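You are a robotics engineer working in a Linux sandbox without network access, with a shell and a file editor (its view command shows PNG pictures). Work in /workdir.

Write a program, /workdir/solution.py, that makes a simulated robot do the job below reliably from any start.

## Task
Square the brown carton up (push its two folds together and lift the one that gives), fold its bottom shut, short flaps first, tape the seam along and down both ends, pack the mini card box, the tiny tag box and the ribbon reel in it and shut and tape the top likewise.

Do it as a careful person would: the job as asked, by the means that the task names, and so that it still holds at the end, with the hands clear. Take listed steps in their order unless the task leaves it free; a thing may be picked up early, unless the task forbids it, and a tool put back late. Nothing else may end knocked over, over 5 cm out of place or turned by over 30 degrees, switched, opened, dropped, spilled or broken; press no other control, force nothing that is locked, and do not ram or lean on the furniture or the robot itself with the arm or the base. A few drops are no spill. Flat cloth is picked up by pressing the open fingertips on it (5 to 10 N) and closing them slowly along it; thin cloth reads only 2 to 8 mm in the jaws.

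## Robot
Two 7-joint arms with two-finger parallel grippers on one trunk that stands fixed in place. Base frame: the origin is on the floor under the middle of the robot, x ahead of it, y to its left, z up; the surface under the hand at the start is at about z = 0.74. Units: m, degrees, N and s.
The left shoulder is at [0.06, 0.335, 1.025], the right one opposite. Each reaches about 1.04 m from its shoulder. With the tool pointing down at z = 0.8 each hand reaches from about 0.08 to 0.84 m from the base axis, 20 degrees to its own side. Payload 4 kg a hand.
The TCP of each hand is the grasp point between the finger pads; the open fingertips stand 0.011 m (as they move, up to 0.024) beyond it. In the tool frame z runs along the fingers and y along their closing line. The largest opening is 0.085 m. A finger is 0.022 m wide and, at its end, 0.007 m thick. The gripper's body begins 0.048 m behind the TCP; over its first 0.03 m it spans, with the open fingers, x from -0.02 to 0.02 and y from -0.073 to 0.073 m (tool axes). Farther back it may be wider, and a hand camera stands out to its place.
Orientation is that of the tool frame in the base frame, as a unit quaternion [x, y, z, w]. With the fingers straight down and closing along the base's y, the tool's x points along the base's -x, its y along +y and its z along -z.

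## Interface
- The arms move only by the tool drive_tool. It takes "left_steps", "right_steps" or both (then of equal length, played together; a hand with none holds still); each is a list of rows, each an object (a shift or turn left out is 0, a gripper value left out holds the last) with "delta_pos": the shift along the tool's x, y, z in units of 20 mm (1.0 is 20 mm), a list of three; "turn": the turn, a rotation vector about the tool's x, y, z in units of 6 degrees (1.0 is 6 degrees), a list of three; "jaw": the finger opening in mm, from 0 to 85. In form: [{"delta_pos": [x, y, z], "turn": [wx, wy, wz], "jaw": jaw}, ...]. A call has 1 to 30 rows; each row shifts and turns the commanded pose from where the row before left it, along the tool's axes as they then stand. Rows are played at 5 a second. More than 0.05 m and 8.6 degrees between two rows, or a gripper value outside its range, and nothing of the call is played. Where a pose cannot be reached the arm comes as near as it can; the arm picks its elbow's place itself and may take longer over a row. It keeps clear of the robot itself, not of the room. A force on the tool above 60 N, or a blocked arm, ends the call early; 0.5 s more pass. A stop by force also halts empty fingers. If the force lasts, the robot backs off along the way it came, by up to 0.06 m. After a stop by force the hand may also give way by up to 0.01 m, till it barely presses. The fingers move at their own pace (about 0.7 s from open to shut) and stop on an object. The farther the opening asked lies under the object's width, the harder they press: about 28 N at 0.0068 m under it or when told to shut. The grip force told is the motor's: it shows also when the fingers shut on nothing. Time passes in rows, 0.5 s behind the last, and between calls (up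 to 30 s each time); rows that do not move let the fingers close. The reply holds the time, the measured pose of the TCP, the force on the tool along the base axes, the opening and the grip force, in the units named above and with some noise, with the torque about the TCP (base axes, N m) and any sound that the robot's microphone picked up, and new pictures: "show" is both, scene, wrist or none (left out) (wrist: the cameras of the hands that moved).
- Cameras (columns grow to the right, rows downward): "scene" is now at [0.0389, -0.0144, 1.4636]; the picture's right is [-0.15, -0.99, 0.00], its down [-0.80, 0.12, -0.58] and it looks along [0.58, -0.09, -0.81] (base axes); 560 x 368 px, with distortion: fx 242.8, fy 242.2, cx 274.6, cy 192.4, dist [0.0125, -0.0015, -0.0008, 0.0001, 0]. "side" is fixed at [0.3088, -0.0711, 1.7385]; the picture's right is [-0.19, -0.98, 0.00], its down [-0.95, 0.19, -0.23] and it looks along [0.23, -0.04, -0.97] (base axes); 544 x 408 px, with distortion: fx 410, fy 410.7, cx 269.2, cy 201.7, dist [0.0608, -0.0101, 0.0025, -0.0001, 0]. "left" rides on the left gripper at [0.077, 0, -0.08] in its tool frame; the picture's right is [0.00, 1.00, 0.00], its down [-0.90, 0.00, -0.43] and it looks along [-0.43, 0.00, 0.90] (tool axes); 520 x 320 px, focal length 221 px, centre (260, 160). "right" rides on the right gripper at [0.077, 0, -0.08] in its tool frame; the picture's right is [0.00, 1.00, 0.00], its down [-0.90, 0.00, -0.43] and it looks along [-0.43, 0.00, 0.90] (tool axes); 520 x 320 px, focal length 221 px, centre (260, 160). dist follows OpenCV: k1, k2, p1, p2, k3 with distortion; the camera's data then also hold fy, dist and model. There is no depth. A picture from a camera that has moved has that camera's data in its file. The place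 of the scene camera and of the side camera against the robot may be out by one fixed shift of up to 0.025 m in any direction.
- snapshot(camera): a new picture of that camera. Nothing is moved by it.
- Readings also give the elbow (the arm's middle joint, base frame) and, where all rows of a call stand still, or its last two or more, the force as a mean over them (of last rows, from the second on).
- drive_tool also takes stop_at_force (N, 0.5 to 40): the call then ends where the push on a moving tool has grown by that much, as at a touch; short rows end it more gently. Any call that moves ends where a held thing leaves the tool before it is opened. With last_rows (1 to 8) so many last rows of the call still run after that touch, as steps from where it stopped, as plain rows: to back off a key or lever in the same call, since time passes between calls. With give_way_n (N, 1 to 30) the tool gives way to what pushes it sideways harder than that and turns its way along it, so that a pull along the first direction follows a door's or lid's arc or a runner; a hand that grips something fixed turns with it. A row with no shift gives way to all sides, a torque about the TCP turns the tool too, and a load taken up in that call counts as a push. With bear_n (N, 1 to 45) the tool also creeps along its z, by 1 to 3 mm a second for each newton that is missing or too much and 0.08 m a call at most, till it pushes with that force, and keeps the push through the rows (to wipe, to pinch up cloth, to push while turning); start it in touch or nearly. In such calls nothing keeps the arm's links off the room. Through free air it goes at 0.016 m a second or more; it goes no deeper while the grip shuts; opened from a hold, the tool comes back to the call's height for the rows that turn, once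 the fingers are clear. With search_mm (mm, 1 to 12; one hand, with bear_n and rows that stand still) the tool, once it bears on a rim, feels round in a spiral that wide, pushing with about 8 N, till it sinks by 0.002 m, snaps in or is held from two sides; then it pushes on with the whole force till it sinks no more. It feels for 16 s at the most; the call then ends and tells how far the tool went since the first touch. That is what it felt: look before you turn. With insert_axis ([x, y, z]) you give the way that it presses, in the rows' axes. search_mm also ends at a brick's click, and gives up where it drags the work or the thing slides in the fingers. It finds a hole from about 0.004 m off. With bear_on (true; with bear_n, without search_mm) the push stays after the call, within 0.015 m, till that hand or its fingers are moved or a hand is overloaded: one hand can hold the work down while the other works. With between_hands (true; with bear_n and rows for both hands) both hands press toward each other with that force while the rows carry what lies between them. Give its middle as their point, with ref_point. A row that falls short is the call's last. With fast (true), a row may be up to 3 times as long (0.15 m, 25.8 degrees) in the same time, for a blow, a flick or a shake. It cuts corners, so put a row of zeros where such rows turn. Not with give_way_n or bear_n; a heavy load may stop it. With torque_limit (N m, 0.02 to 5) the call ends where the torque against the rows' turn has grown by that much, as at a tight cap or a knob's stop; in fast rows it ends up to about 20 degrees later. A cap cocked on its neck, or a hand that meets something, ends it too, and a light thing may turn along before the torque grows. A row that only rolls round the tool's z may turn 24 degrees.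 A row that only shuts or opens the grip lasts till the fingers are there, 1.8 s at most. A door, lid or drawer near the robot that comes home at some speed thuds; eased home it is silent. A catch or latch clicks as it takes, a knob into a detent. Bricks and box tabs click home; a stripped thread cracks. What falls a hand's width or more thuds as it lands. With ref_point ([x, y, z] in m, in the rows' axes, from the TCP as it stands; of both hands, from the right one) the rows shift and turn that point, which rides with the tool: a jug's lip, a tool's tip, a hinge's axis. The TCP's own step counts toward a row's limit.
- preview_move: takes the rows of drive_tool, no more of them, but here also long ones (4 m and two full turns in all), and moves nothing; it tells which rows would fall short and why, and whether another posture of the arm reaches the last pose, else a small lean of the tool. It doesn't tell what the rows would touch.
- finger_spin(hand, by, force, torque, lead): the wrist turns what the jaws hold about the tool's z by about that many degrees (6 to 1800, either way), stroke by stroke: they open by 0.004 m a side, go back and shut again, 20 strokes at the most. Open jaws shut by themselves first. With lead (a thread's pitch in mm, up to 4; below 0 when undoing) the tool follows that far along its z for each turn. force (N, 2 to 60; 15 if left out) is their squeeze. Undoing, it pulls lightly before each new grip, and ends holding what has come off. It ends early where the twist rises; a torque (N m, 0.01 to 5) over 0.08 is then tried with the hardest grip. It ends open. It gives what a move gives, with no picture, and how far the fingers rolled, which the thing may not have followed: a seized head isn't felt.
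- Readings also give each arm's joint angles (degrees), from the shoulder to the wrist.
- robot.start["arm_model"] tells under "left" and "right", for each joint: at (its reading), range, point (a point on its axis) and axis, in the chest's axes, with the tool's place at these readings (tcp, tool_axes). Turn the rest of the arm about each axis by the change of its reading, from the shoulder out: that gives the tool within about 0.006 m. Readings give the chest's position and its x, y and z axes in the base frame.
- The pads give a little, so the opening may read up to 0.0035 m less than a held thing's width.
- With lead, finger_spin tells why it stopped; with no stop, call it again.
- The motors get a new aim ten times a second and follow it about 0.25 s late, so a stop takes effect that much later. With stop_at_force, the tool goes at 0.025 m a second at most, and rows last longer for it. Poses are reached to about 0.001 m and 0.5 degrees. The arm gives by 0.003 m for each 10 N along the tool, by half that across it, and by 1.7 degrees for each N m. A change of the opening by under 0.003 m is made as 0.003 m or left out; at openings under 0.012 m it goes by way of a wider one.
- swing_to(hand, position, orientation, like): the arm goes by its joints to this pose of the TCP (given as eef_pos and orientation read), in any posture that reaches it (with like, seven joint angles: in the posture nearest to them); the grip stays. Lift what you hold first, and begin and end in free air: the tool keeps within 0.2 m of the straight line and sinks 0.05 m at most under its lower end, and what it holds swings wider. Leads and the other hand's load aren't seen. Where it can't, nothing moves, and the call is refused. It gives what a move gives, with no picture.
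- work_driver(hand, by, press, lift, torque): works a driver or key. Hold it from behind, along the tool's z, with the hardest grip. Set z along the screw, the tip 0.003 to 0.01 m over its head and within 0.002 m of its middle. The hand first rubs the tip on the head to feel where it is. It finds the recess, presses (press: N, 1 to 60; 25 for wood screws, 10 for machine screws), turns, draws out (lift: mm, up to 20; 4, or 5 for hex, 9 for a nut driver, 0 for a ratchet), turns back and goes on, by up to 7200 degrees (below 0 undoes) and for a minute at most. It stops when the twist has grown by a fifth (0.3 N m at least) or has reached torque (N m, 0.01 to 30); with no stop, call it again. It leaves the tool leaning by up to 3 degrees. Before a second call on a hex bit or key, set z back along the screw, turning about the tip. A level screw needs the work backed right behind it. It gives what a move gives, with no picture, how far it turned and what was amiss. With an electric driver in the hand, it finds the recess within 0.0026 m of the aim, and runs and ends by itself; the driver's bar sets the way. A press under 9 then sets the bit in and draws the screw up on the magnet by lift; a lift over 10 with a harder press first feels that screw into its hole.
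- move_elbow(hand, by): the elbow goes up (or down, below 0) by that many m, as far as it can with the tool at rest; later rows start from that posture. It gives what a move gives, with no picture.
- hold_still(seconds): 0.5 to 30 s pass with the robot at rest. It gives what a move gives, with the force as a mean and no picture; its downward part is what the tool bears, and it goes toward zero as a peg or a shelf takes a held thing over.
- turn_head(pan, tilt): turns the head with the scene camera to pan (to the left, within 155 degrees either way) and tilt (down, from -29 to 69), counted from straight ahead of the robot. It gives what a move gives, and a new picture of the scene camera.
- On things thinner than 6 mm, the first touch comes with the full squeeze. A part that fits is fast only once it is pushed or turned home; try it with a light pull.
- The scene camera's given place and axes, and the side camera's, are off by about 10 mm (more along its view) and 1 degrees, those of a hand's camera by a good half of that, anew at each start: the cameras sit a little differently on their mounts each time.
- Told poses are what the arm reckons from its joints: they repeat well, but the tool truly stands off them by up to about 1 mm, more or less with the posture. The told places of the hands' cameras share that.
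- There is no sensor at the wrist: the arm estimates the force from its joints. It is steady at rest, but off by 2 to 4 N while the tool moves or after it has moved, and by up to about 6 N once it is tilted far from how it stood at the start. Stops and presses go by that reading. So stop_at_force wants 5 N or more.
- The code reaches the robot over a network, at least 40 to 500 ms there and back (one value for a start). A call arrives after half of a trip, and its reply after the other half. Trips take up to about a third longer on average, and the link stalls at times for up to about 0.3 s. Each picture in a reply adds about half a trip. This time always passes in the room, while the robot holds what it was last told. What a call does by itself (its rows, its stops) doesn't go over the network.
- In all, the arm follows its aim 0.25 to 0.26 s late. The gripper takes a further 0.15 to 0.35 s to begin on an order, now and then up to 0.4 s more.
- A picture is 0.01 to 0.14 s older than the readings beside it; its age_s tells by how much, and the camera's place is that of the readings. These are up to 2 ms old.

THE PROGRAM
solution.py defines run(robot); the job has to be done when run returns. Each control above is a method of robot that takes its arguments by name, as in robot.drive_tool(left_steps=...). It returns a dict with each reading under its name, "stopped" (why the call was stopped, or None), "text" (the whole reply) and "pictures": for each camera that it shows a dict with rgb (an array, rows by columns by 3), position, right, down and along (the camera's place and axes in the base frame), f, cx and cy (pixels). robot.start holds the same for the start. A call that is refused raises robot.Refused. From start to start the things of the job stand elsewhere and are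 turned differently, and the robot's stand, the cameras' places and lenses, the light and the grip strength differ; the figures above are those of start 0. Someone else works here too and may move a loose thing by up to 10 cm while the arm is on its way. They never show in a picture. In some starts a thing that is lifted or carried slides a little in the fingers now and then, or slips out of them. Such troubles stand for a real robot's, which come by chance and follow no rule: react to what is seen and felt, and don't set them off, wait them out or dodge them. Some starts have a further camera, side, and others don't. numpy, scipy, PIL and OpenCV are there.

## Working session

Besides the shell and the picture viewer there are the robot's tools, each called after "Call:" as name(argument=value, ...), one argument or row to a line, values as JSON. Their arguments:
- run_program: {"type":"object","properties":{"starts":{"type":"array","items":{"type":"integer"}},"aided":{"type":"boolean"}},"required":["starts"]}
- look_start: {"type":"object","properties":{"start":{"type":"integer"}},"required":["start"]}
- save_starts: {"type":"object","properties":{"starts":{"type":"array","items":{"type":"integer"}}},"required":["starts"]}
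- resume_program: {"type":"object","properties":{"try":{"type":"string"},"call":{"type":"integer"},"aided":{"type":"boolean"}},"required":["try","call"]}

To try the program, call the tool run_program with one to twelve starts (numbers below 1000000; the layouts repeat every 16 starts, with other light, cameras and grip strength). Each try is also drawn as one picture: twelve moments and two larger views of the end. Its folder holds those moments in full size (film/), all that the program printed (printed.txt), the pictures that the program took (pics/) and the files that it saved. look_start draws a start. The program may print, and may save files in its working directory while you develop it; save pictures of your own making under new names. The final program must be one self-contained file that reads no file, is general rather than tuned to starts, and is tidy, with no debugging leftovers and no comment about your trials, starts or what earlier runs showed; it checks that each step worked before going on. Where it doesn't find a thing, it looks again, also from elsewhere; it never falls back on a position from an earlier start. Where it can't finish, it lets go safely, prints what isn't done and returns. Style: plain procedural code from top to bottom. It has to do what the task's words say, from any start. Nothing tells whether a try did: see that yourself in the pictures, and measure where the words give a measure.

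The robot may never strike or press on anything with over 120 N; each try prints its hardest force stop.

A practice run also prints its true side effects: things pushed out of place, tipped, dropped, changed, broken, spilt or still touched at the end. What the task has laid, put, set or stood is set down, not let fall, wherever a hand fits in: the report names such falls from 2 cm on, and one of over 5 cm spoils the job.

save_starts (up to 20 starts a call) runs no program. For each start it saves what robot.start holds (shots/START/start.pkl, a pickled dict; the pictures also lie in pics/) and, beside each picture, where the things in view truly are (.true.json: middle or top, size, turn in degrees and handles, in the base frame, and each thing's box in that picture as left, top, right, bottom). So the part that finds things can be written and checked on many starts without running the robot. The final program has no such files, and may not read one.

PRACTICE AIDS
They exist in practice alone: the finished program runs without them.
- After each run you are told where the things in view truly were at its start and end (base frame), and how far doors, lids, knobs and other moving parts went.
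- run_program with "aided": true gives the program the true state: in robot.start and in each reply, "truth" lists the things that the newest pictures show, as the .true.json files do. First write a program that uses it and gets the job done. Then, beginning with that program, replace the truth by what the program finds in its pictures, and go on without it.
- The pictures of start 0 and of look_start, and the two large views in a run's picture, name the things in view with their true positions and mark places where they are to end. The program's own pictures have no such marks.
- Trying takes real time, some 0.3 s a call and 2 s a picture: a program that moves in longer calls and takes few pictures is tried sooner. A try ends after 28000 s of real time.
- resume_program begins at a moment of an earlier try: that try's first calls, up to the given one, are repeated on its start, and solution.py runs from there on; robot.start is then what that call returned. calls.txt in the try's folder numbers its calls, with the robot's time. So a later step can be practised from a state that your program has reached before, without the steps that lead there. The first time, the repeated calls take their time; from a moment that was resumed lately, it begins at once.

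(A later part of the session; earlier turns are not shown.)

```bash
cd /workdir && sed -n 1,440p p3_job.py
```

```text
# ---------------------------------------------------------------- choosing room on the table

def clearance(centre, yaw, half_length, half_width, discs):
    """The gap between a rectangle and the nearest of the discs (x, y, radius)."""
    local = np.abs((discs[:, :2] - centre[:2]) @ yawed(yaw)[:2, :2]) - (half_length, half_width)
    return (np.linalg.norm(np.maximum(local, 0), axis=1) + np.minimum(local.max(axis=1), 0) - discs[:, 2]).min()


def lack(room, wanted):
    return max(0.0, wanted - room)


def discs_on(thing, spots):
    return [(*(thing["centre"] + yawed(thing["yaw"]) @ vec(x, y, 0))[:2], radius) for x, y, radius in spots]


def footprint(thing):
    if thing["name"] == GUN:
        position, axes = thing_pose(thing)
        return [(*(position + axes @ (x, y, 0))[:2], radius) for x, y, radius in GUN_DISCS]
    length, width, _ = ITEMS[thing["name"]]
    return discs_on(thing, [(side * (length - width) / 2, 0, width * (0.6 if length > width else 0.5)) for side in (-1, 1)])


def off_carton(box, discs):
    return clearance(box["centre"], box["yaw"], LENGTH / 2 + CARD, WIDTH / 2 + CARD, np.array(discs))


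def loose_things(but=None):
    return np.array([disc for name, thing in state["things"].items() if name != but for disc in footprint(thing)])


def cramping(way, box):
    """How deep the hand would at most reach into the carton's card, or into the leaflet that stands behind the work."""
    balls = np.vstack([hand_balls(*pose) for pose in way[:1] + in_steps(way, 0.04, 30)])
    centres, radii = balls[:, :3], balls[:, 3]
    gaps = [table_room(ball[:3]) - ball[3] for ball in balls if ball[0] > 0.72 and ball[1] > -0.5 and ball[2] < TABLE + 0.2]
    for (corner, ahead, _, aside), _ in carton_shape(box):
        sides = np.array([ahead - corner, aside - corner])
        nearest = corner + ((centres - corner) @ np.linalg.pinv(sides)).clip(0, 1) @ sides
        gaps.append((np.linalg.norm(centres - nearest, axis=1) - radii).min() - CARD)
    return lack(min(gaps), 0)


def squaring_place(flat):
    """The middle and yaw at which the flat carton is best squared: where it lies, if there is room."""
    discs, middle, yaw = loose_things(), flat["centre"], wrapped(flat["yaw"] + 90) - 90

    def cost(shift, new_yaw):
        centre, along, across = middle + shift, heading(new_yaw), heading(new_yaw + 90)
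        crowding = sum(lack(clearance(middle + shift * share, yaw + (new_yaw - yaw) * share ** 2,
                                      0.165, 0.114, discs), 0.002) for share in np.linspace(0.125, 1, 8)) / 4
        crowding += lack(clearance(centre - 0.182 * along, new_yaw, 0.018, 0.033, discs), 0.003)
        crowding += lack(clearance(centre + 0.19 * along, new_yaw, 0.025, 0.07, discs), 0.005)
        crowding += sum(lack(table_room(centre + x * along + y * across), room)
                        for x, y, room in ((-0.17, 0, 0.02), (0, -0.08, 0), (-0.16, 0.114, 0), (0.16, 0.114, 0.01)))
        for hand, x in (("left", -0.17), ("right", 0.16)):
            span = np.linalg.norm((centre + x * along - shoulder(hand))[:2])
            crowding += lack(span, 0.30) + lack(0.60, span)
        effort = np.linalg.norm(shift) + 0.001 * abs(new_yaw - yaw)
        best_yaw = -93 + 70 * ((centre + WIDTH / 2 * along)[1] + 0.22)
        return crowding + 0.002 * lack(13, abs(new_yaw - best_yaw)) + 0.03 * effort + 0.002 * (effort > 0)

    options = itertools.product([vec(x, y, 0) for x in np.arange(-5, 6) * 0.02 for y in np.arange(-8, 6) * 0.015],
                                (yaw, -82, -92, -102))
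    shift, new_yaw = min(options, key=lambda option: cost(*option))
    return middle + shift, new_yaw


def working_place():
    """Where the carton stands for the rest of the job, and the yaw of its seam.

    The right arm can draw the gun over it only along a line that passes just outside its shoulder.
    """
    discs, places = loose_things(), []
    for span, bearing, skew in itertools.product(np.arange(0.42, 0.485, 0.01), range(8, 34, 2), (4, 6, 8, 10, 12)):
        centre, yaw = at_height(shoulder("right"), 0) + span * heading(bearing), 180 + bearing + skew
        roll, wrist = centre - 0.18 * heading(yaw), centre - 0.15 * heading(yaw) + 0.26 * heading(yaw + 90)
        cost = lack(clearance(centre, 0, 0, 0, discs), 0.125) + lack(table_room(centre), 0.13)
        cost += lack(table_room(roll), -0.005) + lack(table_room(wrist), -0.08)
        cost += 0.1 * abs(span - 0.45) + 0.0001 * abs(bearing - 16) + 0.001 * abs(skew - 8 + 150 * (span - 0.45))
        places.append((cost, centre, yaw))
    return min(places, key=lambda place: place[0])[1:]


# ---------------------------------------------------------------- squaring the carton

def approach(box, ways):
    """Brings the hands over their work, and makes sure that the carton still stands as it did."""
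    for hand, way in ways.items():
        reach(hand, way)
    glance(box, *ways)


def slide_flat(flat, middle, yaw):
    """Slides the flat carton over the table under the fingertips of both hands."""
    start, start_yaw = flat["centre"], wrapped(flat["yaw"] + 90) - 90

    def pose(hand, share, lift):
        along = heading(start_yaw + (yaw - start_yaw) * share ** 2)
        outward, top = (along, 0.0117) if hand == "right" else (-along, 0.0085)
        point = at_height(start + (middle - start) * share + 0.115 * outward, TABLE + top + lift)
        ahead = at_height(point - shoulder(hand), 0)
        return touching(point, UP, hand_axes(-along, unit(ahead), np.clip(130 * (0.40 - np.linalg.norm(ahead)), 0, 18)))

    approach(flat, {hand: [pose(hand, 0, 0.06), pose(hand, 0, 0), pose(hand, 1, 0)] for hand in HANDS})
    move_both(pose, [(0, 0.01)], step=0.02)
    move_both(pose, [(0, -0.005)], step=0.004)
    move_both(pose, [(share, -0.005) for share in np.linspace(0.1, 1, 10)], step=0.008, turn=4)
    move_both(pose, [(1, 0.05)], step=0.02)
    return {**flat, "centre": middle, "yaw": yaw}


def square_up(flat):
    """Pushes the two folds together, lifts the right one and bends the walls past square, so that they stay."""
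    along, across, opened = heading(flat["yaw"]), heading(flat["yaw"] + 90), flat["angle"]
    left_fold = at_height(flat["centre"], TABLE) - along * (LENGTH + WIDTH * cos(opened)) / 2

    def fingers(hand, x, z, lean):
        outward = 1 if hand == "right" else -1
        axes = about(across, outward * lean) @ yawed(flat["yaw"]) @ DOWN
        edge = left_fold + x * along + z * UP
        return edge - axes[:, 2] * tip_length(50) - outward * 0.011 * axes[:, 0], axes, 50

    def slide(angle):
        return WIDTH * max(0, cos(opened) - cos(min(angle, 90))) if angle > 16 else 0

    def stop(angle, lean, back=0.0, lift=0.0):
        x = 0.0015 + slide(angle) - 0.003 * sin(angle) * (angle > 16) * (1 if angle < 60 else 0.7)
        return fingers("left", x - back, 0.0012 + 0.022 * sin(lean) + lift, lean)

    def arc(angle, press, lift=0.0):
        radius = WIDTH - press
        return fingers("right", slide(angle) + LENGTH + radius * cos(angle), CARD + radius * sin(angle) + lift, 8)

    first = max(opened, 2)
    approach(flat, {"left": [stop(0, 6, 0.011, 0.06), stop(0, 6), stop(90, 22)],
                    "right": [arc(first, -0.015, 0.06), arc(first, 0), arc(90, 0), arc(137, 0)]})
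    if go({"left": [stop(0, 6, 0.011, 0.01)], "right": [arc(first, -0.015, 0.01)]}, step=0.008, feel=10):
        raise Trouble("something lies beside a fold")
    go({"left": [stop(0, 6, 0.007), stop(0, 6)], "right": [arc(first, -0.010), arc(first, 0.004)]}, step=0.004)
    for angle, press in ((4, 0.008), (8, 0.012), (12, 0.015), (16, 0.015)):
        if angle > opened:
            move("right", arc(angle, press), step=0.005)
    for angle, lean, press in ((22, 6, 0.011), (30, 6, 0.010), (45, 6, 0.008), (60, 10, 0.007), (70, 16, 0.006),
                               (80, 20, 0.006), (90, 22, 0.006)):
        if angle > opened:
            go({"left": [stop(angle, lean)], "right": [arc(angle, press)]}, step=0.008, turn=5)
    move("left", stop(90, 22, 0.03), stop(90, 20, 0.06, 0.1), stop(90, 20, 0.18, 0.22))
    for angle, press in ((100, 0.004), (110, 0.002), (120, -0.001), (130, -0.002), (137, -0.002)):
        move("right", arc(angle, press), step=0.008)
    wait(100)
    move("right", arc(120, -0.001), arc(110, 0.002), arc(100, 0.003), arc(88, 0.002), step=0.008)
    move("right", arc(88, -0.02), step=0.004)
    move("right", arc(88, -0.02, 0.08))
    return {"stand": "lying", "centre": at_height(left_fold + along * (slide(90) + LENGTH / 2), 0),
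            "yaw": flat["yaw"], "angle": 87}


def square(flat):
    """Squares the flat carton up, where there is room for that."""
    middle, yaw = squaring_place(flat)
    goal = {"centre": middle, "yaw": yaw}
    if flat["angle"] < 10 and not same_place(flat, goal, 0.005, 3):
        flat = find_box(slide_flat(flat, middle, yaw))
        if not same_place(flat, goal, 0.025, 8):
            raise Trouble("the flat carton didn't slide along")
    return square_up(flat)


# ---------------------------------------------------------------- moving the squared carton

def carry(box, start, end, half, rolls, tilts):
    """Squeezes the carton between the shut fingertips of both hands, rolls it about that line and sets it down.

    start and end are the point midway between the fingertips and the yaw of the line from left to right.
    Of the rolls, and of the tilts by which the fingers point down, those that suit the arms are taken.
    """
    def tip(hand, first, tilt, roll, point, yaw, rolled, tilted, out):
        inward, angle = heading(yaw) * (1 if hand == "left" else -1), first + rolled * roll
        level = about(heading(yaw), angle) @ np.column_stack([UP, np.cross(inward, UP), inward])
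        edge = (0.011 * abs(cos(angle)) + 0.007 * abs(sin(angle))) * UP
        tilting = about(np.cross(UP, inward), tilted * tilt)
        return point - inward * (half + out) + edge - tilting @ (edge + 0.024 * inward), tilting @ level, 0

    def aloft(free, free_yaw):
        stations = [(source + 0.02 * UP, yaw, 0, 1), (target + 0.02 * UP, new_yaw, 1, 1)] if rolls == (0,) else [
            (at_height(source, free[2]), yaw, 0, 1),
            *[(free, free_yaw, rolled, tilted) for rolled, tilted in ((0, 1), (0, 0), (0.5, 0), (1, 0), (1, 1))],
            (at_height(target, free[2]), new_yaw, 1, 1)]
        return [(*station, squeeze) for station in stations]

    def plan(hand, roll):
        return max((best_posture(hand, [tip(hand, *hold, roll, *station) for station in whole])[0], hold)
                   for hold in itertools.product((90, -90), tilts))

    def pose(hand, *station):
        return tip(hand, *plans[roll][hand][1], roll, *station)

    (source, yaw), (target, new_yaw), squeeze = start, end, -0.005
    down, away = (target - 0.002 * UP, new_yaw, 1, 1), (target + 0.15 * UP, new_yaw, 1, 1, 0.04)
    for x, y, z, share in ((0.47, -0.16, 0.19, 0.5), (0.47, -0.16, 0.26, 0.5), (0.47, -0.2, 0.26, 0.8), (0.52, -0.16, 0.26, 0.4)):
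        carried = aloft(vec(x, y, TABLE + z), new_yaw + wrapped(-88 - new_yaw) * share)
        whole = [(source + 0.13 * UP, yaw, 0, 1, 0.04), (source, yaw, 0, 1, 0.025), (source, yaw, 0, 1, squeeze), *carried,
                 (*down, squeeze), (*down, 0.03), away]
        plans = {roll: {hand: plan(hand, roll) for hand in HANDS} for roll in rolls}
        roll = max(rolls, key=lambda roll: min(plans[roll].values()))
        if min(plans[roll].values())[0] >= 0:
            break
    approach(box, {hand: [pose(hand, *station) for station in whole] for hand in HANDS})
    move_both(pose, whole[1:2], step=0.025)
    move_both(pose, whole[2:3], step=0.004)
    try:
        move_both(pose, carried + [(target + 0.008 * UP, new_yaw, 1, 1, squeeze)], step=0.012, turn=5.5)
    except Trouble:
        go({hand: [(at_height(aimed(hand)[0], TABLE + 0.08), aimed(hand)[1])] for hand in HANDS}, step=0.008, feel=8, loosely=True)
        raise
    move_both(pose, [(*down, squeeze), (*down, 0.012)], step=0.003)
    move_both(pose, whole[-2:])


def stand_up(box):
    """Stands the lying tube on its top flaps, where it has room to be turned."""
    place, _ = state["place"] = working_place()
    carry(box, (at_height(box["centre"], TABLE + 0.071), box["yaw"]), (at_height(place, TABLE + FLAP + HEIGHT / 2), -85),
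          LENGTH / 2 + CARD, (-90,), (40,))
    return {"stand": "inverted", "centre": place, "yaw": 275, "angle": box["angle"], "flaps": (0, 0, 0, 0)}


def turn_lengthwise(box):
    """Turns the standing tube by a long flap till its seam runs toward the robot."""
    place, travel = state["place"]
    centre, yaw = box["centre"], travel + wrapped(box["yaw"] - travel - 30, 180) + 30

    def pose(middle, now, z, opening):
        flap = middle + (WIDTH + CARD) / 2 * heading(now + 90)
        return at_height(flap, rim_height(box) + FLAP + z), yawed(now) @ DOWN, opening

    way = [pose(centre, now, -0.004, 0) for now in np.linspace(yaw, travel, 6)] + [pose(place, travel, -0.004, 0)]
    approach(box, {"right": [pose(centre, yaw, 0.05, 44), *way]})
    move("right", pose(centre, yaw, -0.005, 44), step=0.015)
    try:
        set_jaws("right", 0)
        move("right", *way[1:], step=0.01, turn=5)
    finally:
        set_jaws("right", 44)
    move("right", pose(place, travel, 0.06, 44))
    return {**box, "centre": place, "yaw": travel}


def turn_over(box):
    """Turns the carton onto its taped bottom."""
    place, travel = state["place"]
    carry(box, (at_height(box["centre"], TABLE + 0.084), box["yaw"] + 90), (at_height(place, TABLE + 0.079), travel + 90),
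          WIDTH / 2 + CARD, (180, -180), (40, 52))
    return {"stand": "upright", "centre": place, "yaw": travel, "angle": 180 - box["angle"], "flaps": (0, 0, 0, 0)}


def in_place(box):
    place, travel = state["place"]
    return same_place(box, {"centre": place, "yaw": travel}, 0.02, 6)


def put_in_place(box):
    place, travel = state["place"]
    if abs(wrapped(box["yaw"] - travel)) > 25 and max(np.abs(box["flaps"])) < 12:
        return turn_lengthwise(box)
    grip = rim_height(box) - 0.025
    carry(box, (at_height(box["centre"], grip), box["yaw"] + 90), (at_height(place, grip), travel + 90),
          WIDTH / 2 + CARD, (0,), (40, 52))
    return {**box, "centre": place, "yaw": travel}


# ---------------------------------------------------------------- folding the flaps

def on_flap(hinge, outward, angle, distance, axes, off=0.0):
    """The shut fingertips on the outer face of a flap that is folded in by an angle."""
    normal = outward * cos(angle) + UP * sin(angle)
    point = hinge + distance * (UP * cos(angle) - outward * sin(angle))
    return touching(point + normal * (CARD + off), normal, axes)


def fold_short_flaps(box):
    """Bends both short flaps past flat and holds them there till they keep the fold.

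    Over the packed things they go down till they touch them.
    """
    rim, along, _ = box_frame(box)

    def pose(hand, angle, off=0.0, lift=0.0):
        outward, axes = -along, hand_axes(-along, -along, np.interp(angle, (35, 80), (0, 14)))
        if hand == "left":
            outward, axes = along, about(along, np.interp(angle, (50, 130, 150), (28, 9, 4))) @ hand_axes(along, along, 12)
        return on_flap(rim + outward * LENGTH / 2 + (lift - 0.0045) * UP, outward, angle, 0.05, axes, off)

    first = min(box["flaps"][:2])
    deepest = 152 if box["stand"] == "inverted" else 146
    approach(box, {hand: [pose(hand, first, 0.02, 0.06), pose(hand, first), pose(hand, deepest)] for hand in HANDS[::-1]})
    move_both(pose, [(first, 0.02)], step=0.02)
    move_both(pose, [(angle,) for angle in np.linspace(first, deepest, 11)], step=0.008)
    wait(20)
    move_both(pose, [(angle,) for angle in np.linspace(deepest, 80, 5)] + [(60, 0, 0.07)], step=0.012)
    return {**box, "flaps": (88, 88, *box["flaps"][2:])}


def fold_long_flap(box, hand):
    """Folds the long flap on a hand's side flat and holds it, so that it springs back only part of the way.

    The other hand backs the carton meanwhile: two flaps folded at once would wedge the short ones between them.
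    """
    rim, along, across = box_frame(box)
    axes = {"left": hand_axes(-along, -across, 40), "right": hand_axes(across, across, 30)}
    side = HANDS.index(hand)
    other, first, outward = HANDS[1 - side], box["flaps"][2 + side], across * (2 * side - 1)

    def pose(angle, off=0.0, lift=0.0):
        return on_flap(rim + outward * WIDTH / 2 + lift * UP, outward, angle, 0.045, axes[hand], off)

    def backing(off, lift=0.0):
        return touching(rim - (WIDTH / 2 + CARD + off) * outward + (lift - 0.008) * UP, -outward, axes[other])

    arc, outside = [pose(angle) for angle in np.linspace(first, 88, 8)], pose(min(first, 0), 0.025, 0.06)
    ways = {hand: [outside, *arc], other: [backing(0.04, 0.1), backing(0.04), backing(0)]}
    approach(box, {either: ways[either] for either in HANDS})
    go({hand: [pose(first, 0.02)], other: [backing(0.04)]}, step=0.02)
    move(other, backing(0), step=0.008)
    jammed = move(hand, *arc, step=0.007, feel=30)
    if not jammed:
        move(hand, pose(90, -0.005), step=0.004)
        wait(20)
        move(hand, pose(75), pose(60), pose(45), step=0.015)
    go({hand: [pose(min(first, 30), 0.02, 0.02), outside], other: [backing(0.04), backing(0.04, 0.1)]}, step=0.02)
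    if jammed:
        raise Trouble("a long flap jams on the short ones")
    return {**box, "flaps": np.where(np.arange(4) == 2 + side, 52, box["flaps"])}


def fold_flaps(box):
    """Folds the short flaps till they lie flat enough, then the long ones over them."""
    if not in_place(box):
        box = find_box(put_in_place(box))
    for attempt in range(3):
        if max(box["flaps"][2:]) < 25 and (attempt == 0 or min(box["flaps"][:2]) < 80):
            box = find_box(fold_short_flaps(box))
    if max(box["flaps"][2:]) < 25 and min(box["flaps"][:2]) < 70:
        raise Trouble("a short flap doesn't stay folded")
    if box["flaps"][2] < 45:
        box = find_box(fold_long_flap(box, "left"))
    return fold_long_flap(box, "right") if box["flaps"][3] < 45 else box


def spread_long_flaps(box):
    """Bends both long flaps outward, to make room for the hand."""
    rim, along, across = box_frame(box)

    def pose(hand, angle, inside=0.0, lift=0.0):
        outward = across if hand == "right" else -across
        normal = outward * cos(angle) + UP * sin(angle)
        point = rim + outward * WIDTH / 2 + 0.05 * (UP * cos(angle) - outward * sin(angle)) + lift * UP
        return touching(point - normal * inside, -normal, hand_axes(across if hand == "right" else -along, outward, 15))

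    approach(box, {hand: [pose(hand, 0, -0.02, 0.08), pose(hand, 0, 0.02), pose(hand, -50)] for hand in HANDS})
    move_both(pose, [(0, 0.022, 0.04), (0, 0.022)], step=0.02)
    move_both(pose, [(0,), (-17,), (-34,), (-50,)], step=0.008)
    wait(2)
    move_both(pose, [(-20,), (0, 0.005, 0.01), (0, 0, 0.07), (0, -0.10, 0.12)], step=0.015)
    return {**box, "flaps": (0, 0, -25, -25)}


# ---------------------------------------------------------------- holding things

def grip(hand, name, grasp, width, squeeze, leeway=2.2):
    """Lowers the open fingers round a thing and closes them to so much under its width (all in mm)."""
    if move(hand, grasp, step=0.008, feel=10):
        raise Trouble(f"the fingers met something over the {name}")
    set_jaws(hand, width - squeeze)
    wait(0.5)
    if abs(gap(hand) - width + 0.5) > leeway:
        set_jaws(hand, grasp[2])
        raise Trouble(f"the fingers didn't close on the {name}")
    state["loads"][hand] = name, gap(hand)
    state["lifted"].add(name)


def let_go(hand, opening):
    state["loads"].pop(hand, None)
    set_jaws(hand, opening)
    wait(0.5)


def drag(hand, thing, place, box):
    """Draws a thing over the table to a place, under the fingertips pressed on top of it (of the gun, on its roll)."""
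    corners = corners_of(thing_shape(thing)[:2])
    top = at_height(corners.mean(axis=0), corners[:, 2].max())

    def way(azimuth, lean):
        start = touching(top, UP, hand_axes(heading(azimuth), heading(azimuth), lean), 20)
        end = shifted(start, place - thing["centre"])
        return [shifted(start, -0.07 * start[1][:, 2]), start, end, shifted(end, 0.07 * UP)]

    ways = [(lean, way(azimuth, lean)) for azimuth in range(0, 360, 30) for lean in (-40, -22, 0, 22)]
    best = first_in_reach(hand, [(cramping(way, box) + 0.0001 * abs(lean), way) for lean, way in ways])
    if not best:
        raise Trouble(f"the {thing['name']} lies out of reach")
    _, start, end, away = best[1]
    reach(hand, best[1])
    move(hand, start, shifted(start, -0.015 * UP), step=0.006, feel=7)
    pressed = (aimed(hand)[0][2] - start[0][2] - 0.003) * UP
    move(hand, shifted(start, pressed), shifted(end, pressed), step=0.008)
    move(hand, away, step=0.015)
    thing["centre"] = place


# ---------------------------------------------------------------- taping

def gun_axes(travel, tilt):
    """The gun upright on the line of travel: nose down at tilt 0, and ahead of the handle above 0."""
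    along = heading(travel)
    nose, roll_side = along * sin(tilt) - UP * cos(tilt), -along * cos(tilt) - UP * sin(tilt)
    return np.column_stack([nose, roll_side, np.cross(nose, roll_side)])


def gun_grasp(gun):
    position, axes = thing_pose(gun)
    return position + axes @ GUN_GRIP, axes @ yawed(180) @ DOWN


def gun_rest(gun, slant=33):
    """Where the gun hangs between table and carton, low over its own place, with the fingers slanting down to it."""
    place = np.clip(gun["centre"][:2], (0.42, -0.48), (0.51, -0.44))
    return at_height(place, TABLE + 0.32 - 0.0009 * slant), gun_axes(185, 0) @ pitched(-slant) @ yawed(180) @ DOWN


def gun_rising(gun):
    """The way along which the gun turns in the fingers, by its weight, while its nose stays on the table."""
    grasp = gun_grasp(gun)
    return [shifted(grasp, 0.203 * (sin(slant) * UP + (1 - cos(slant)) * grasp[1][:, 0])) for slant in (11, 22, GUN_SLANT)]
```

```bash
cd /workdir && sed -n 441,867p p3_job.py
```

```text
def gun_leaving(gun):
    """The way on from there to the rest."""
    return [shifted(gun_rising(gun)[-1], 0.085 * UP), gun_rest(gun, 80), gun_rest(gun)]


def gun_way(gun):
    grasp = (*gun_grasp(gun), 50)
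    return [shifted(grasp, 0.07 * UP), grasp, *gun_rising(gun), *gun_leaving(gun)]


def handy(gun, box):
    """Whether the gun lies so that it can be taken for taping."""
    way = gun_way(gun)
    return (lies_flat(gun) and abs(wrapped(gun["yaw"])) < 50 and cramping(way[:5], box) == 0
            and off_carton(box, footprint(gun)) > 0.01 and best_posture("right", way)[0] > 2)


def slid(gun, goal, share):
    """The gun on its way over the table to a goal; at first it hardly turns."""
    return {**gun, "centre": goal["centre"] + (gun["centre"] - goal["centre"]) * (1 - share) ** 2,
            "yaw": gun["yaw"] + (goal["yaw"] - gun["yaw"]) * share ** 2}


def sliding_goal(gun, box, turn):
    """The best place near its own to which the gun can be slid while it turns by an angle: its cost, and the gun there."""
    home = state.get("gun home", gun)

    def cost(goal):
        total = 0.15 * np.linalg.norm(goal["centre"] - home["centre"]) + lack(goal["centre"][0], 0.48) / 3
        for share in np.linspace(0.125, 1, 8):
            discs = footprint(slid(gun, goal, share))
            total += lack(off_carton(box, discs), 0.08 if share == 1 else 0.015)
            total += sum(lack(table_room(vec(x, y, 0)), radius - 0.03) for x, y, radius in discs) / 3
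        return total + 0.0006 * lack(0, abs(wrapped(goal["yaw"] - np.clip(wrapped(home["yaw"]), -25, 25)))) + 0.0001 * abs(turn)

    places = [home["centre"]] + [vec(x, y, 0) for x in np.arange(0.44, 0.65, 0.05) for y in np.arange(-0.56, -0.35, 0.05)]
    return min(((cost(goal), goal) for goal in ({**gun, "centre": place, "yaw": gun["yaw"] + turn} for place in places)),
               key=lambda option: option[0])


def turn_gun(gun, box):
    """Slides a fallen gun by its handle to a roomy place; tells whether there was room and reach for that.

    If it is on edge, it is then tipped so that it comes to lie hub up; if it lies hub down, it is stood on edge.
    """
    (position, axes), roll = thing_pose(gun), gun["rest"][0]
    on_edge = abs(sin(roll)) > 0.7
    last_rest = vec(45 * np.sign(sin(roll)), gun["rest"][1] / 2) if on_edge else vec(0, 0) if cos(roll) > 0 else vec(-90, 48.5)
    tipping, width = wrapped(last_rest - gun["rest"]), 1000 * (HANDLE_THICKNESS if on_edge else HANDLE_WIDTH)

    def off_table(point, tool, *opening):
        return at_height(point, max(point[2], TABLE + 0.031 + 0.03 * abs(tool[2, 1]))), tool, *opening

    def grasp(x, sign, lean):
        line = sign * axes[:, 2 if on_edge else 1]
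        side = unit(np.cross(UP, line))
        fingers = np.cross(side, line) * cos(lean) + side * np.sign(side @ axes[:, 0]) * sin(lean)
        return off_table(position + axes @ (x, GUN_GRIP[1], 0), np.column_stack([np.cross(line, fingers), line, fingers]), width + 20)

    def way(goal, start):
        stations = [thing_pose(slid(gun, goal, share)) for share in np.linspace(0, 1, 13)]
        stations += [thing_pose({**goal, "rest": gun["rest"] + tipping * share}) for share in np.linspace(0.2, 1, 5)]
        carried = [off_table(there + turned @ axes.T @ (start[0] - position) + 0.003 * UP, turned @ axes.T @ start[1])
                   for there, turned in stations]
        return [shifted(start, -0.07 * start[1][:, 2]), start, *carried, shifted(carried[-1], -0.08 * carried[-1][1][:, 2])]

    places = (-0.11,) if on_edge and gun["rest"][1] > 35 else (-0.075, -0.11, -0.13)
    grasps = [grasp(*hold) for hold in itertools.product(places, (1, -1), (5, 28))]
    grasps = [start for start in grasps if cramping([start, shifted(start, -0.07 * start[1][:, 2])], box) < 0.003]
    straight = wrapped(np.clip(wrapped(state.get("gun home", gun)["yaw"]), -25, 25) - gun["yaw"])
    goals = [sliding_goal(gun, box, turn) for turn in straight + np.arange(-360, 361, 30) if abs(turn) < 230 and grasps]
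    ways = [(cost, way(goal, start), goal) for cost, goal in goals for start in grasps]
    best = first_in_reach("right", [(cost + 3 * cramping(way, box), way, goal) for cost, way, goal in ways])
    if best:
        _, (above, start, *carried, away), state["things"][GUN] = best
        reach("right", best[1])
        grip("right", GUN, start, width, width, leeway=12)
        try:
            move("right", *carried, step=0.012, turn=5)
        finally:
            let_go("right", start[2])
        move("right", away, step=0.01)
    return bool(best)


def handy_gun(box):
    """Finds the gun, and sets it right where it can't be taken as it lies."""
    for _ in range(6):
        gun = find_thing(GUN)
        if handy(gun, box):
            return gun
        if not turn_gun(gun, box):
            drag("right", gun, sliding_goal(gun, box, 0)[1]["centre"], box)
    raise Trouble("the tape gun doesn't come to lie as it should")


def take_gun(gun):
    """Takes the gun by its handle and lets it sink to a slant in the fingers, where they hold it best against twist."""
    way = gun_way(gun)
    reach("right", way)
    look_again(gun, "right")
    grip("right", GUN, way[1], 1000 * HANDLE_WIDTH, 3)
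    state.setdefault("gun home", gun)
    move("right", *gun_rising(gun), step=0.008)
    set_jaws("right", 0)
    wait(0.5)
    move("right", *gun_leaving(gun), step=0.03, turn=6)


def put_gun_back():
    """Lays the gun down where it was taken from; the place is kept in mind till the gun is seen to lie there."""
    home = state["gun home"]
    rising, grasp = gun_rising(home), gun_grasp(home)
    move("right", *gun_leaving(home)[::-1], shifted(rising[-1], 0.04 * UP), step=0.03, turn=6)
    move("right", *rising[::-1], shifted(grasp, 0.002 * UP), step=0.008)
    let_go("right", 50)
    move("right", shifted(grasp, 0.12 * UP))
    state["things"][GUN] = home
    check_home(find_thing(GUN))


def check_home(gun):
    if lies_flat(gun) and same_place(gun, state["gun home"], 0.03, 15):
        del state["gun home"]


def return_gun(box):
    gun = handy_gun(box)
    check_home(gun)
    if "gun home" in state:
        take_gun(gun)
        put_gun_back()
    return box


def lay_tape(box, held):
    """Rolls the tape up the far end, along the seam and down the near end, and cuts it there.

    x runs along the seam from its middle toward the robot, z up from the rim; both tell the roller's axle.
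    """
    def gun_pose(x, z, tilt):
        rim, along, _ = box_frame(box)
        axes = gun_axes(box["yaw"], tilt)
        return rim + x * along + (z + 0.0025) * UP + axes @ (held["grip"] - GUN_ROLLER), axes @ held["tool"]

    def press(end, z, tilt, depth, force, stiffness):
        """Presses the roller from free air on the near (1) or far (-1) end, and returns the x that gives the force."""
        rim, along, _ = box_frame(box)
        settle("right")
        unloaded = wrench("right")
        for attempt in range(3):
            move("right", gun_pose(end * (off_wall - depth), z, tilt), step=0.004)
            felt = push_at("right", rim + end * off_wall * along + z * UP, end * along, unloaded)
            if abs(felt - force) < 0.15 * force or attempt == 2:
                return end * (off_wall - depth)
            depth += np.clip(0.7 * (force - felt) / stiffness, -0.003, 0.004)

    def hold(z):
        rim, along, _ = box_frame(box)
        back = heading(box["yaw"] - 35)
        return touching(rim + 0.07 * along + (CARD + z) * UP, UP, hand_axes(-back, back, 24), 56)

    def pin(z, aside):
        rim, along, across = box_frame(box)
        return touching(rim - 0.062 * along - aside * across + (CARD + z) * UP, UP, hand_axes(-along, -across, 45))

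    wall = LENGTH / 2 + CARD
    off_wall, top = wall + ROLLER_RADIUS, ROLLER_RADIUS - 0.005
    across, rest = box_frame(box)[2], gun_rest(state["gun home"])
    beside = shifted(hold(0.06), -0.15 * across)
    approach(box, {"left": [hold(0.09), hold(0), beside, pin(0.05, 0.1), pin(0, 0)]})
    move("left", hold(0.05), hold(-0.011), step=0.008)
    box = glance({**box, "flaps": (90, 90, 90, 90)}, "left")

    above = vec(0.43, -0.44, rim_height(box) + 0.225), rest[1]
    move("right", above, gun_pose(-0.11, 0.06, -18), gun_pose(-0.124, 0.03, -12), step=0.025)
    for force in (5.8, 6.8, 7.8):
        held = gun_in_hand() or held
        move("right", gun_pose(-0.122, -0.058, 2), step=0.025)
        far = press(-1, -0.058, 2, 0.003 * force + 0.0006, force, 300)
        move("right", gun_pose(far, -0.012, -5), step=0.004, turn=3)
        if heard("rip"):
            break
        move("right", gun_pose(-0.124, -0.012, -5), gun_pose(-0.124, 0.03, -12), step=0.012)
    else:
        raise Trouble("the tape doesn't stick on the far end")
    move("right", gun_pose(far, -0.005, -6), gun_pose(far, 0.015, -9), gun_pose(0.008 - wall, top, -10), step=0.004, turn=3)
    move("right", gun_pose(0, top, 0), step=0.008)

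    move("left", hold(0.03), beside, pin(0.05, 0.1), pin(0.015, 0.053), step=0.03, turn=6)
    move("left", pin(-0.012, 0.053), step=0.006)
    move("right", gun_pose(0, top, 0), gun_pose(wall - 0.002, top, 0), step=0.008)
    move("left", pin(0.01, 0.053), pin(0.01, 0), pin(-0.014, 0), step=0.008)

    move("right", gun_pose(wall + 0.004, 0.012, 0), gun_pose(wall + 0.012, 0.014, -20), gun_pose(wall + 0.016, 0.012, -57),
         step=0.008, turn=5)
    held = gun_in_hand() or held
    move("right", gun_pose(off_wall + 0.007, -0.004, -57), step=0.006)
    near = press(1, -0.004, -57, 0.011, 6.5, 580)
    move("right", gun_pose(near, -0.06, -57), step=0.004)
    for tilt in (-48, -40, -33):
        blade = gun_axes(box["yaw"], tilt) @ (GUN_ROLLER - GUN_BLADE) @ heading(box["yaw"])
        move("right", gun_pose(near + 0.002 + max(0, blade - ROLLER_RADIUS), -0.06, tilt), step=0.006, turn=3)
        if heard("snap"):
            break
    move("right", gun_pose(0.145, -0.06, max(tilt, -40)), step=0.006)
    move("right", shifted(gun_pose(0.145, -0.04, -33), 0.12 * across), rest, step=0.025, turn=6)
    move("left", pin(0.03, 0), pin(0.10, 0.10))
    return box


def tape_seam(box):
    gun = handy_gun(box)
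    if not in_place(box):
        box = find_box(put_in_place(box))
    take_gun(gun)
    held = gun_in_hand()
    if not held or abs(held["slant"] - GUN_SLANT) > 14 or abs(held["grip"][0] - GUN_GRIP[0] + 0.007) > 0.018:
        raise Trouble("the gun has shifted in the fingers")
    box = state["box"] = lay_tape(box, held)
    put_gun_back()
    return box


# ---------------------------------------------------------------- packing

def grasp_height(name):
    return max(ITEMS[name][2] - 0.002, 0.027)


def grasp_for(item, box):
    """The best grasp of a thing across its width, or None where the arm can't take it as it lies."""
    name = item["name"]

    def grasp(azimuth):
        axes = hand_axes(heading(azimuth), -heading(azimuth), GRASP_LEAN)
        return at_height(item["centre"], TABLE + grasp_height(name)) - 0.004 * heading(azimuth), axes, 1000 * ITEMS[name][1] + 24

    def worth(azimuth):
        pose = grasp(azimuth)
        for_fingers = clearance(pose[0], azimuth, 0.012, pose[2] / 2000 + 0.008, loose_things(but=name))
        comfort = best_posture("left", [shifted(pose, 0.06 * UP), pose])[0]
        crowding = lack(for_fingers, 0.005) + 10 * cramping([shifted(pose, 0.2 * UP), pose], box)
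        return min(comfort, 24) - 100 * (comfort < 2) - 2000 * crowding

    turns = range(0, 360, 45) if name == REEL else (0, 180)
    best, azimuth = max((worth(item["yaw"] + turn), item["yaw"] + turn) for turn in turns)
    return grasp(azimuth) if best > -50 else None


def roomy_place(item, box):
    """A place not far from a thing at which the left hand gets at it better."""
    def cost(place):
        span = np.linalg.norm((place - shoulder("left"))[:2])
        crowding = [lack(off_carton(box, [(*spot[:2], 0)]), 0.12) + lack(clearance(spot, 0, 0, 0, loose_things(item["name"])), 0.06)
                    for spot in np.linspace(place, item["centre"], 3, endpoint=False)]
        return np.mean(crowding) + 3 * lack(table_room(place), 0.06) + lack(span, 0.42) + lack(0.6, span)

    return min((item["centre"] + 0.09 * heading(angle) for angle in range(0, 360, 20)), key=cost)


def tip_over(item, box):
    """Tips a thing that stands on edge onto its face with the sides of the fingertips; tells whether there was room."""
    size, axes = vec(*ITEMS[item["name"]]), thing_pose(item)[1]
    top, outward = at_height(item["centre"], TABLE + abs(axes[2]) @ size - 0.014), at_height(item["centre"] - shoulder("left"), 0)

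    def way(direction):
        fingers = hand_axes(direction * np.sign(direction @ outward), -unit(outward), 28)
        return [touching(top + (moved - size[2] / 2 - 0.011) * direction + lift * UP, UP, fingers, 22)
                for moved, lift in ((-0.012, 0.06), (-0.012, 0), (0.035, 0), (0.025, 0.01), (0.015, 0.07))]

    falls = [(item["centre"] + 0.06 * direction, way(direction)) for direction in np.outer((1, -1), unit(at_height(axes[:, 2], 0)))]
    best = first_in_reach("left", [(-table_room(place), way) for place, way in falls
                                   if cramping(way, box) == 0 and off_carton(box, [(*place[:2], 0.04)]) > 0])
    if best:
        reach("left", best[1])
        move("left", best[1][1], step=0.008, feel=10)
        move("left", *best[1][2:], step=0.008)
    return bool(best)


def pick_up(name, box):
    for _ in range(5):
        item = find_thing(name)
        grasp = state["taken"] = lies_flat(item) and grasp_for(item, box)
        if grasp:
            break
        if lies_flat(item) or not tip_over(item, box):
            drag("left", item, roomy_place(item, box), box)
    else:
        raise Trouble(f"the {name} can't be taken where it lies")
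    reach("left", [shifted(grasp, 0.05 * UP), grasp])
    look_again(item, "left")
    grip("left", name, grasp, 1000 * ITEMS[name][1], 5)
    move("left", shifted(grasp[:2], 0.05 * UP), step=0.015)


def set_back():
    """Sets the thing in the left hand down where it was taken from."""
    grasp = state["taken"]
    reach("left", [shifted(grasp[:2], 0.06 * UP), grasp[:2]])
    move("left", grasp[:2], step=0.008, feel=8)
    let_go("left", grasp[2])
    move("left", shifted(grasp, 0.06 * UP))


def make_room(box):
    """Opens the fingers between the two boxes, which slides them to the ends of the carton."""
    rim, _, across = box_frame(box)

    def pose(z, opening):
        return at_height(rim + 0.005 * across, TABLE + 0.046 + z), hand_axes(across, -across, GRASP_LEAN), opening

    approach(box, {"left": [pose(0.19, 15), pose(0, 15)]})
    move("left", pose(0.05, 15), step=0.02)
    if not move("left", pose(0, 15), step=0.008, feel=8):
        move("left", *[pose(0, opening) for opening in (30, 45, 55, 63)])
        set_jaws("left", 40)
    move("left", pose(0.19, 40), step=0.025)


def pack(box, name, end):
    """Picks a thing up and sets it down in the carton: at its near end (1), its far end (-1) or the middle (0)."""
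    width = ITEMS[name][1]

    def inside(z, x=1.0):
        rim, along, across = box_frame(box)
        tilt = 25 * abs(end)
        axes = about(across, -end * 25) @ hand_axes(across, -across, GRASP_LEAN)
        floor = TABLE + 2 * CARD + grasp_height(name) * cos(tilt) + width / 2 * sin(tilt)
        return at_height(rim + end * x * (0.0705 - width / 2) * along + 0.005 * across, floor + z), axes

    if end == 0:
        make_room(box)
    pick_up(name, box)
    beside = shifted(inside(0.185, 0), -0.15 * box_frame(box)[2])
    reach("left", [beside, inside(0.185, 0), inside(0.185, 0.7), inside(0)], height=beside[0][2])
    move("left", inside(0.185, 0), inside(0.185, 0.7), step=0.03)
    box = glance(box, "left")
    move("left", inside(0.14, 0.7))
    move("left", inside(0.06, 0.7), inside(0.03), inside(0.002), step=0.008, feel=8)
    low = aimed("left")
    if low[0][2] > inside(0.036)[0][2]:
        move("left", inside(0.2, 0.7), step=0.02)
        raise Trouble(f"the {name} met something on its way into the carton")
    let_go("left", 1000 * width + (14 if end else 8))
    move("left", shifted(low, -0.035 * low[1][:, 2]), step=0.008)
    move("left", inside(0.08, 0.6), inside(0.2, 0.6), step=0.02)
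    return box


# ---------------------------------------------------------------- the job

def withdraw():
    """Takes both hands up and off the work, and puts back what they hold."""
    for hand in ("right", "left"):
        position, axes = state["aim"][hand] = measured(hand)
        back = position - 0.03 * axes[:, 2] * (hand not in state["loads"])
        if position[2] < SWING_HEIGHT - 0.05:
            move(hand, (back, axes), (at_height(back, min(back[2] + 0.2, SWING_HEIGHT)), axes), step=0.015, loosely=True)
    if "right" in state["loads"]:
        put_gun_back()
    if "left" in state["loads"]:
        set_back()


def persist(step, done, *details):
    """Does a step till a look at the carton shows that it is done; after any trouble the hands first withdraw."""
    troubled = False
    for _ in range(ATTEMPTS):
        try:
            if troubled:
                withdraw()
                find_box(state["box"])
                troubled = False
            if done(state["box"]) or done(find_box(step(state["box"], *details))):
                return
            raise Trouble("the look after it shows it undone")
        except Trouble as trouble:
            print(f"{step.__name__}: {trouble}")
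            troubled = True
    raise Trouble(f"{step.__name__} failed {ATTEMPTS} times")


def square_carton():
    survey()
    persist(square, lambda box: box["angle"] > 80)
    persist(stand_up, lambda box: box["stand"] == "inverted")


def shut_and_tape():
    persist(put_in_place, in_place)
    persist(fold_flaps, lambda box: min(box["flaps"][2:]) >= 45)
    persist(tape_seam, lambda box: box["taped"])
    persist(return_gun, lambda box: "gun home" not in state)


def pack_things():
    persist(turn_over, lambda box: box["stand"] == "upright")
    persist(spread_long_flaps, lambda box: max(box["flaps"][2:]) < -12)
    for name, end in zip(ITEMS, (-1, 1, 0)):
        persist(pack, lambda box: name in state["lifted"] and name in box["contents"], name, end)
        del state["things"][name]


def run(robot):
    state.clear()
    state.update(robot=robot, readings=dict(robot.start), sounds="", loads={}, things={}, lifted=set())
    load_arms(robot.start)
    state["aim"] = {hand: measured(hand) for hand in HANDS}
    to_do = {"square the carton up": square_carton, "shut and tape its bottom": shut_and_tape,
             "pack the three things": pack_things, "shut and tape its top": shut_and_tape}
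    try:
        for name, job in list(to_do.items()):
            job()
            del to_do[name]
    except Trouble as trouble:
        print(f"Given up: {trouble}. Not done: {', '.join(to_do)}.")
    for _ in range(ATTEMPTS):
        try:
            withdraw()
            for hand in HANDS:
                park(hand)
            return
        except Trouble as trouble:
            print(f"Clearing the hands: {trouble}")
```

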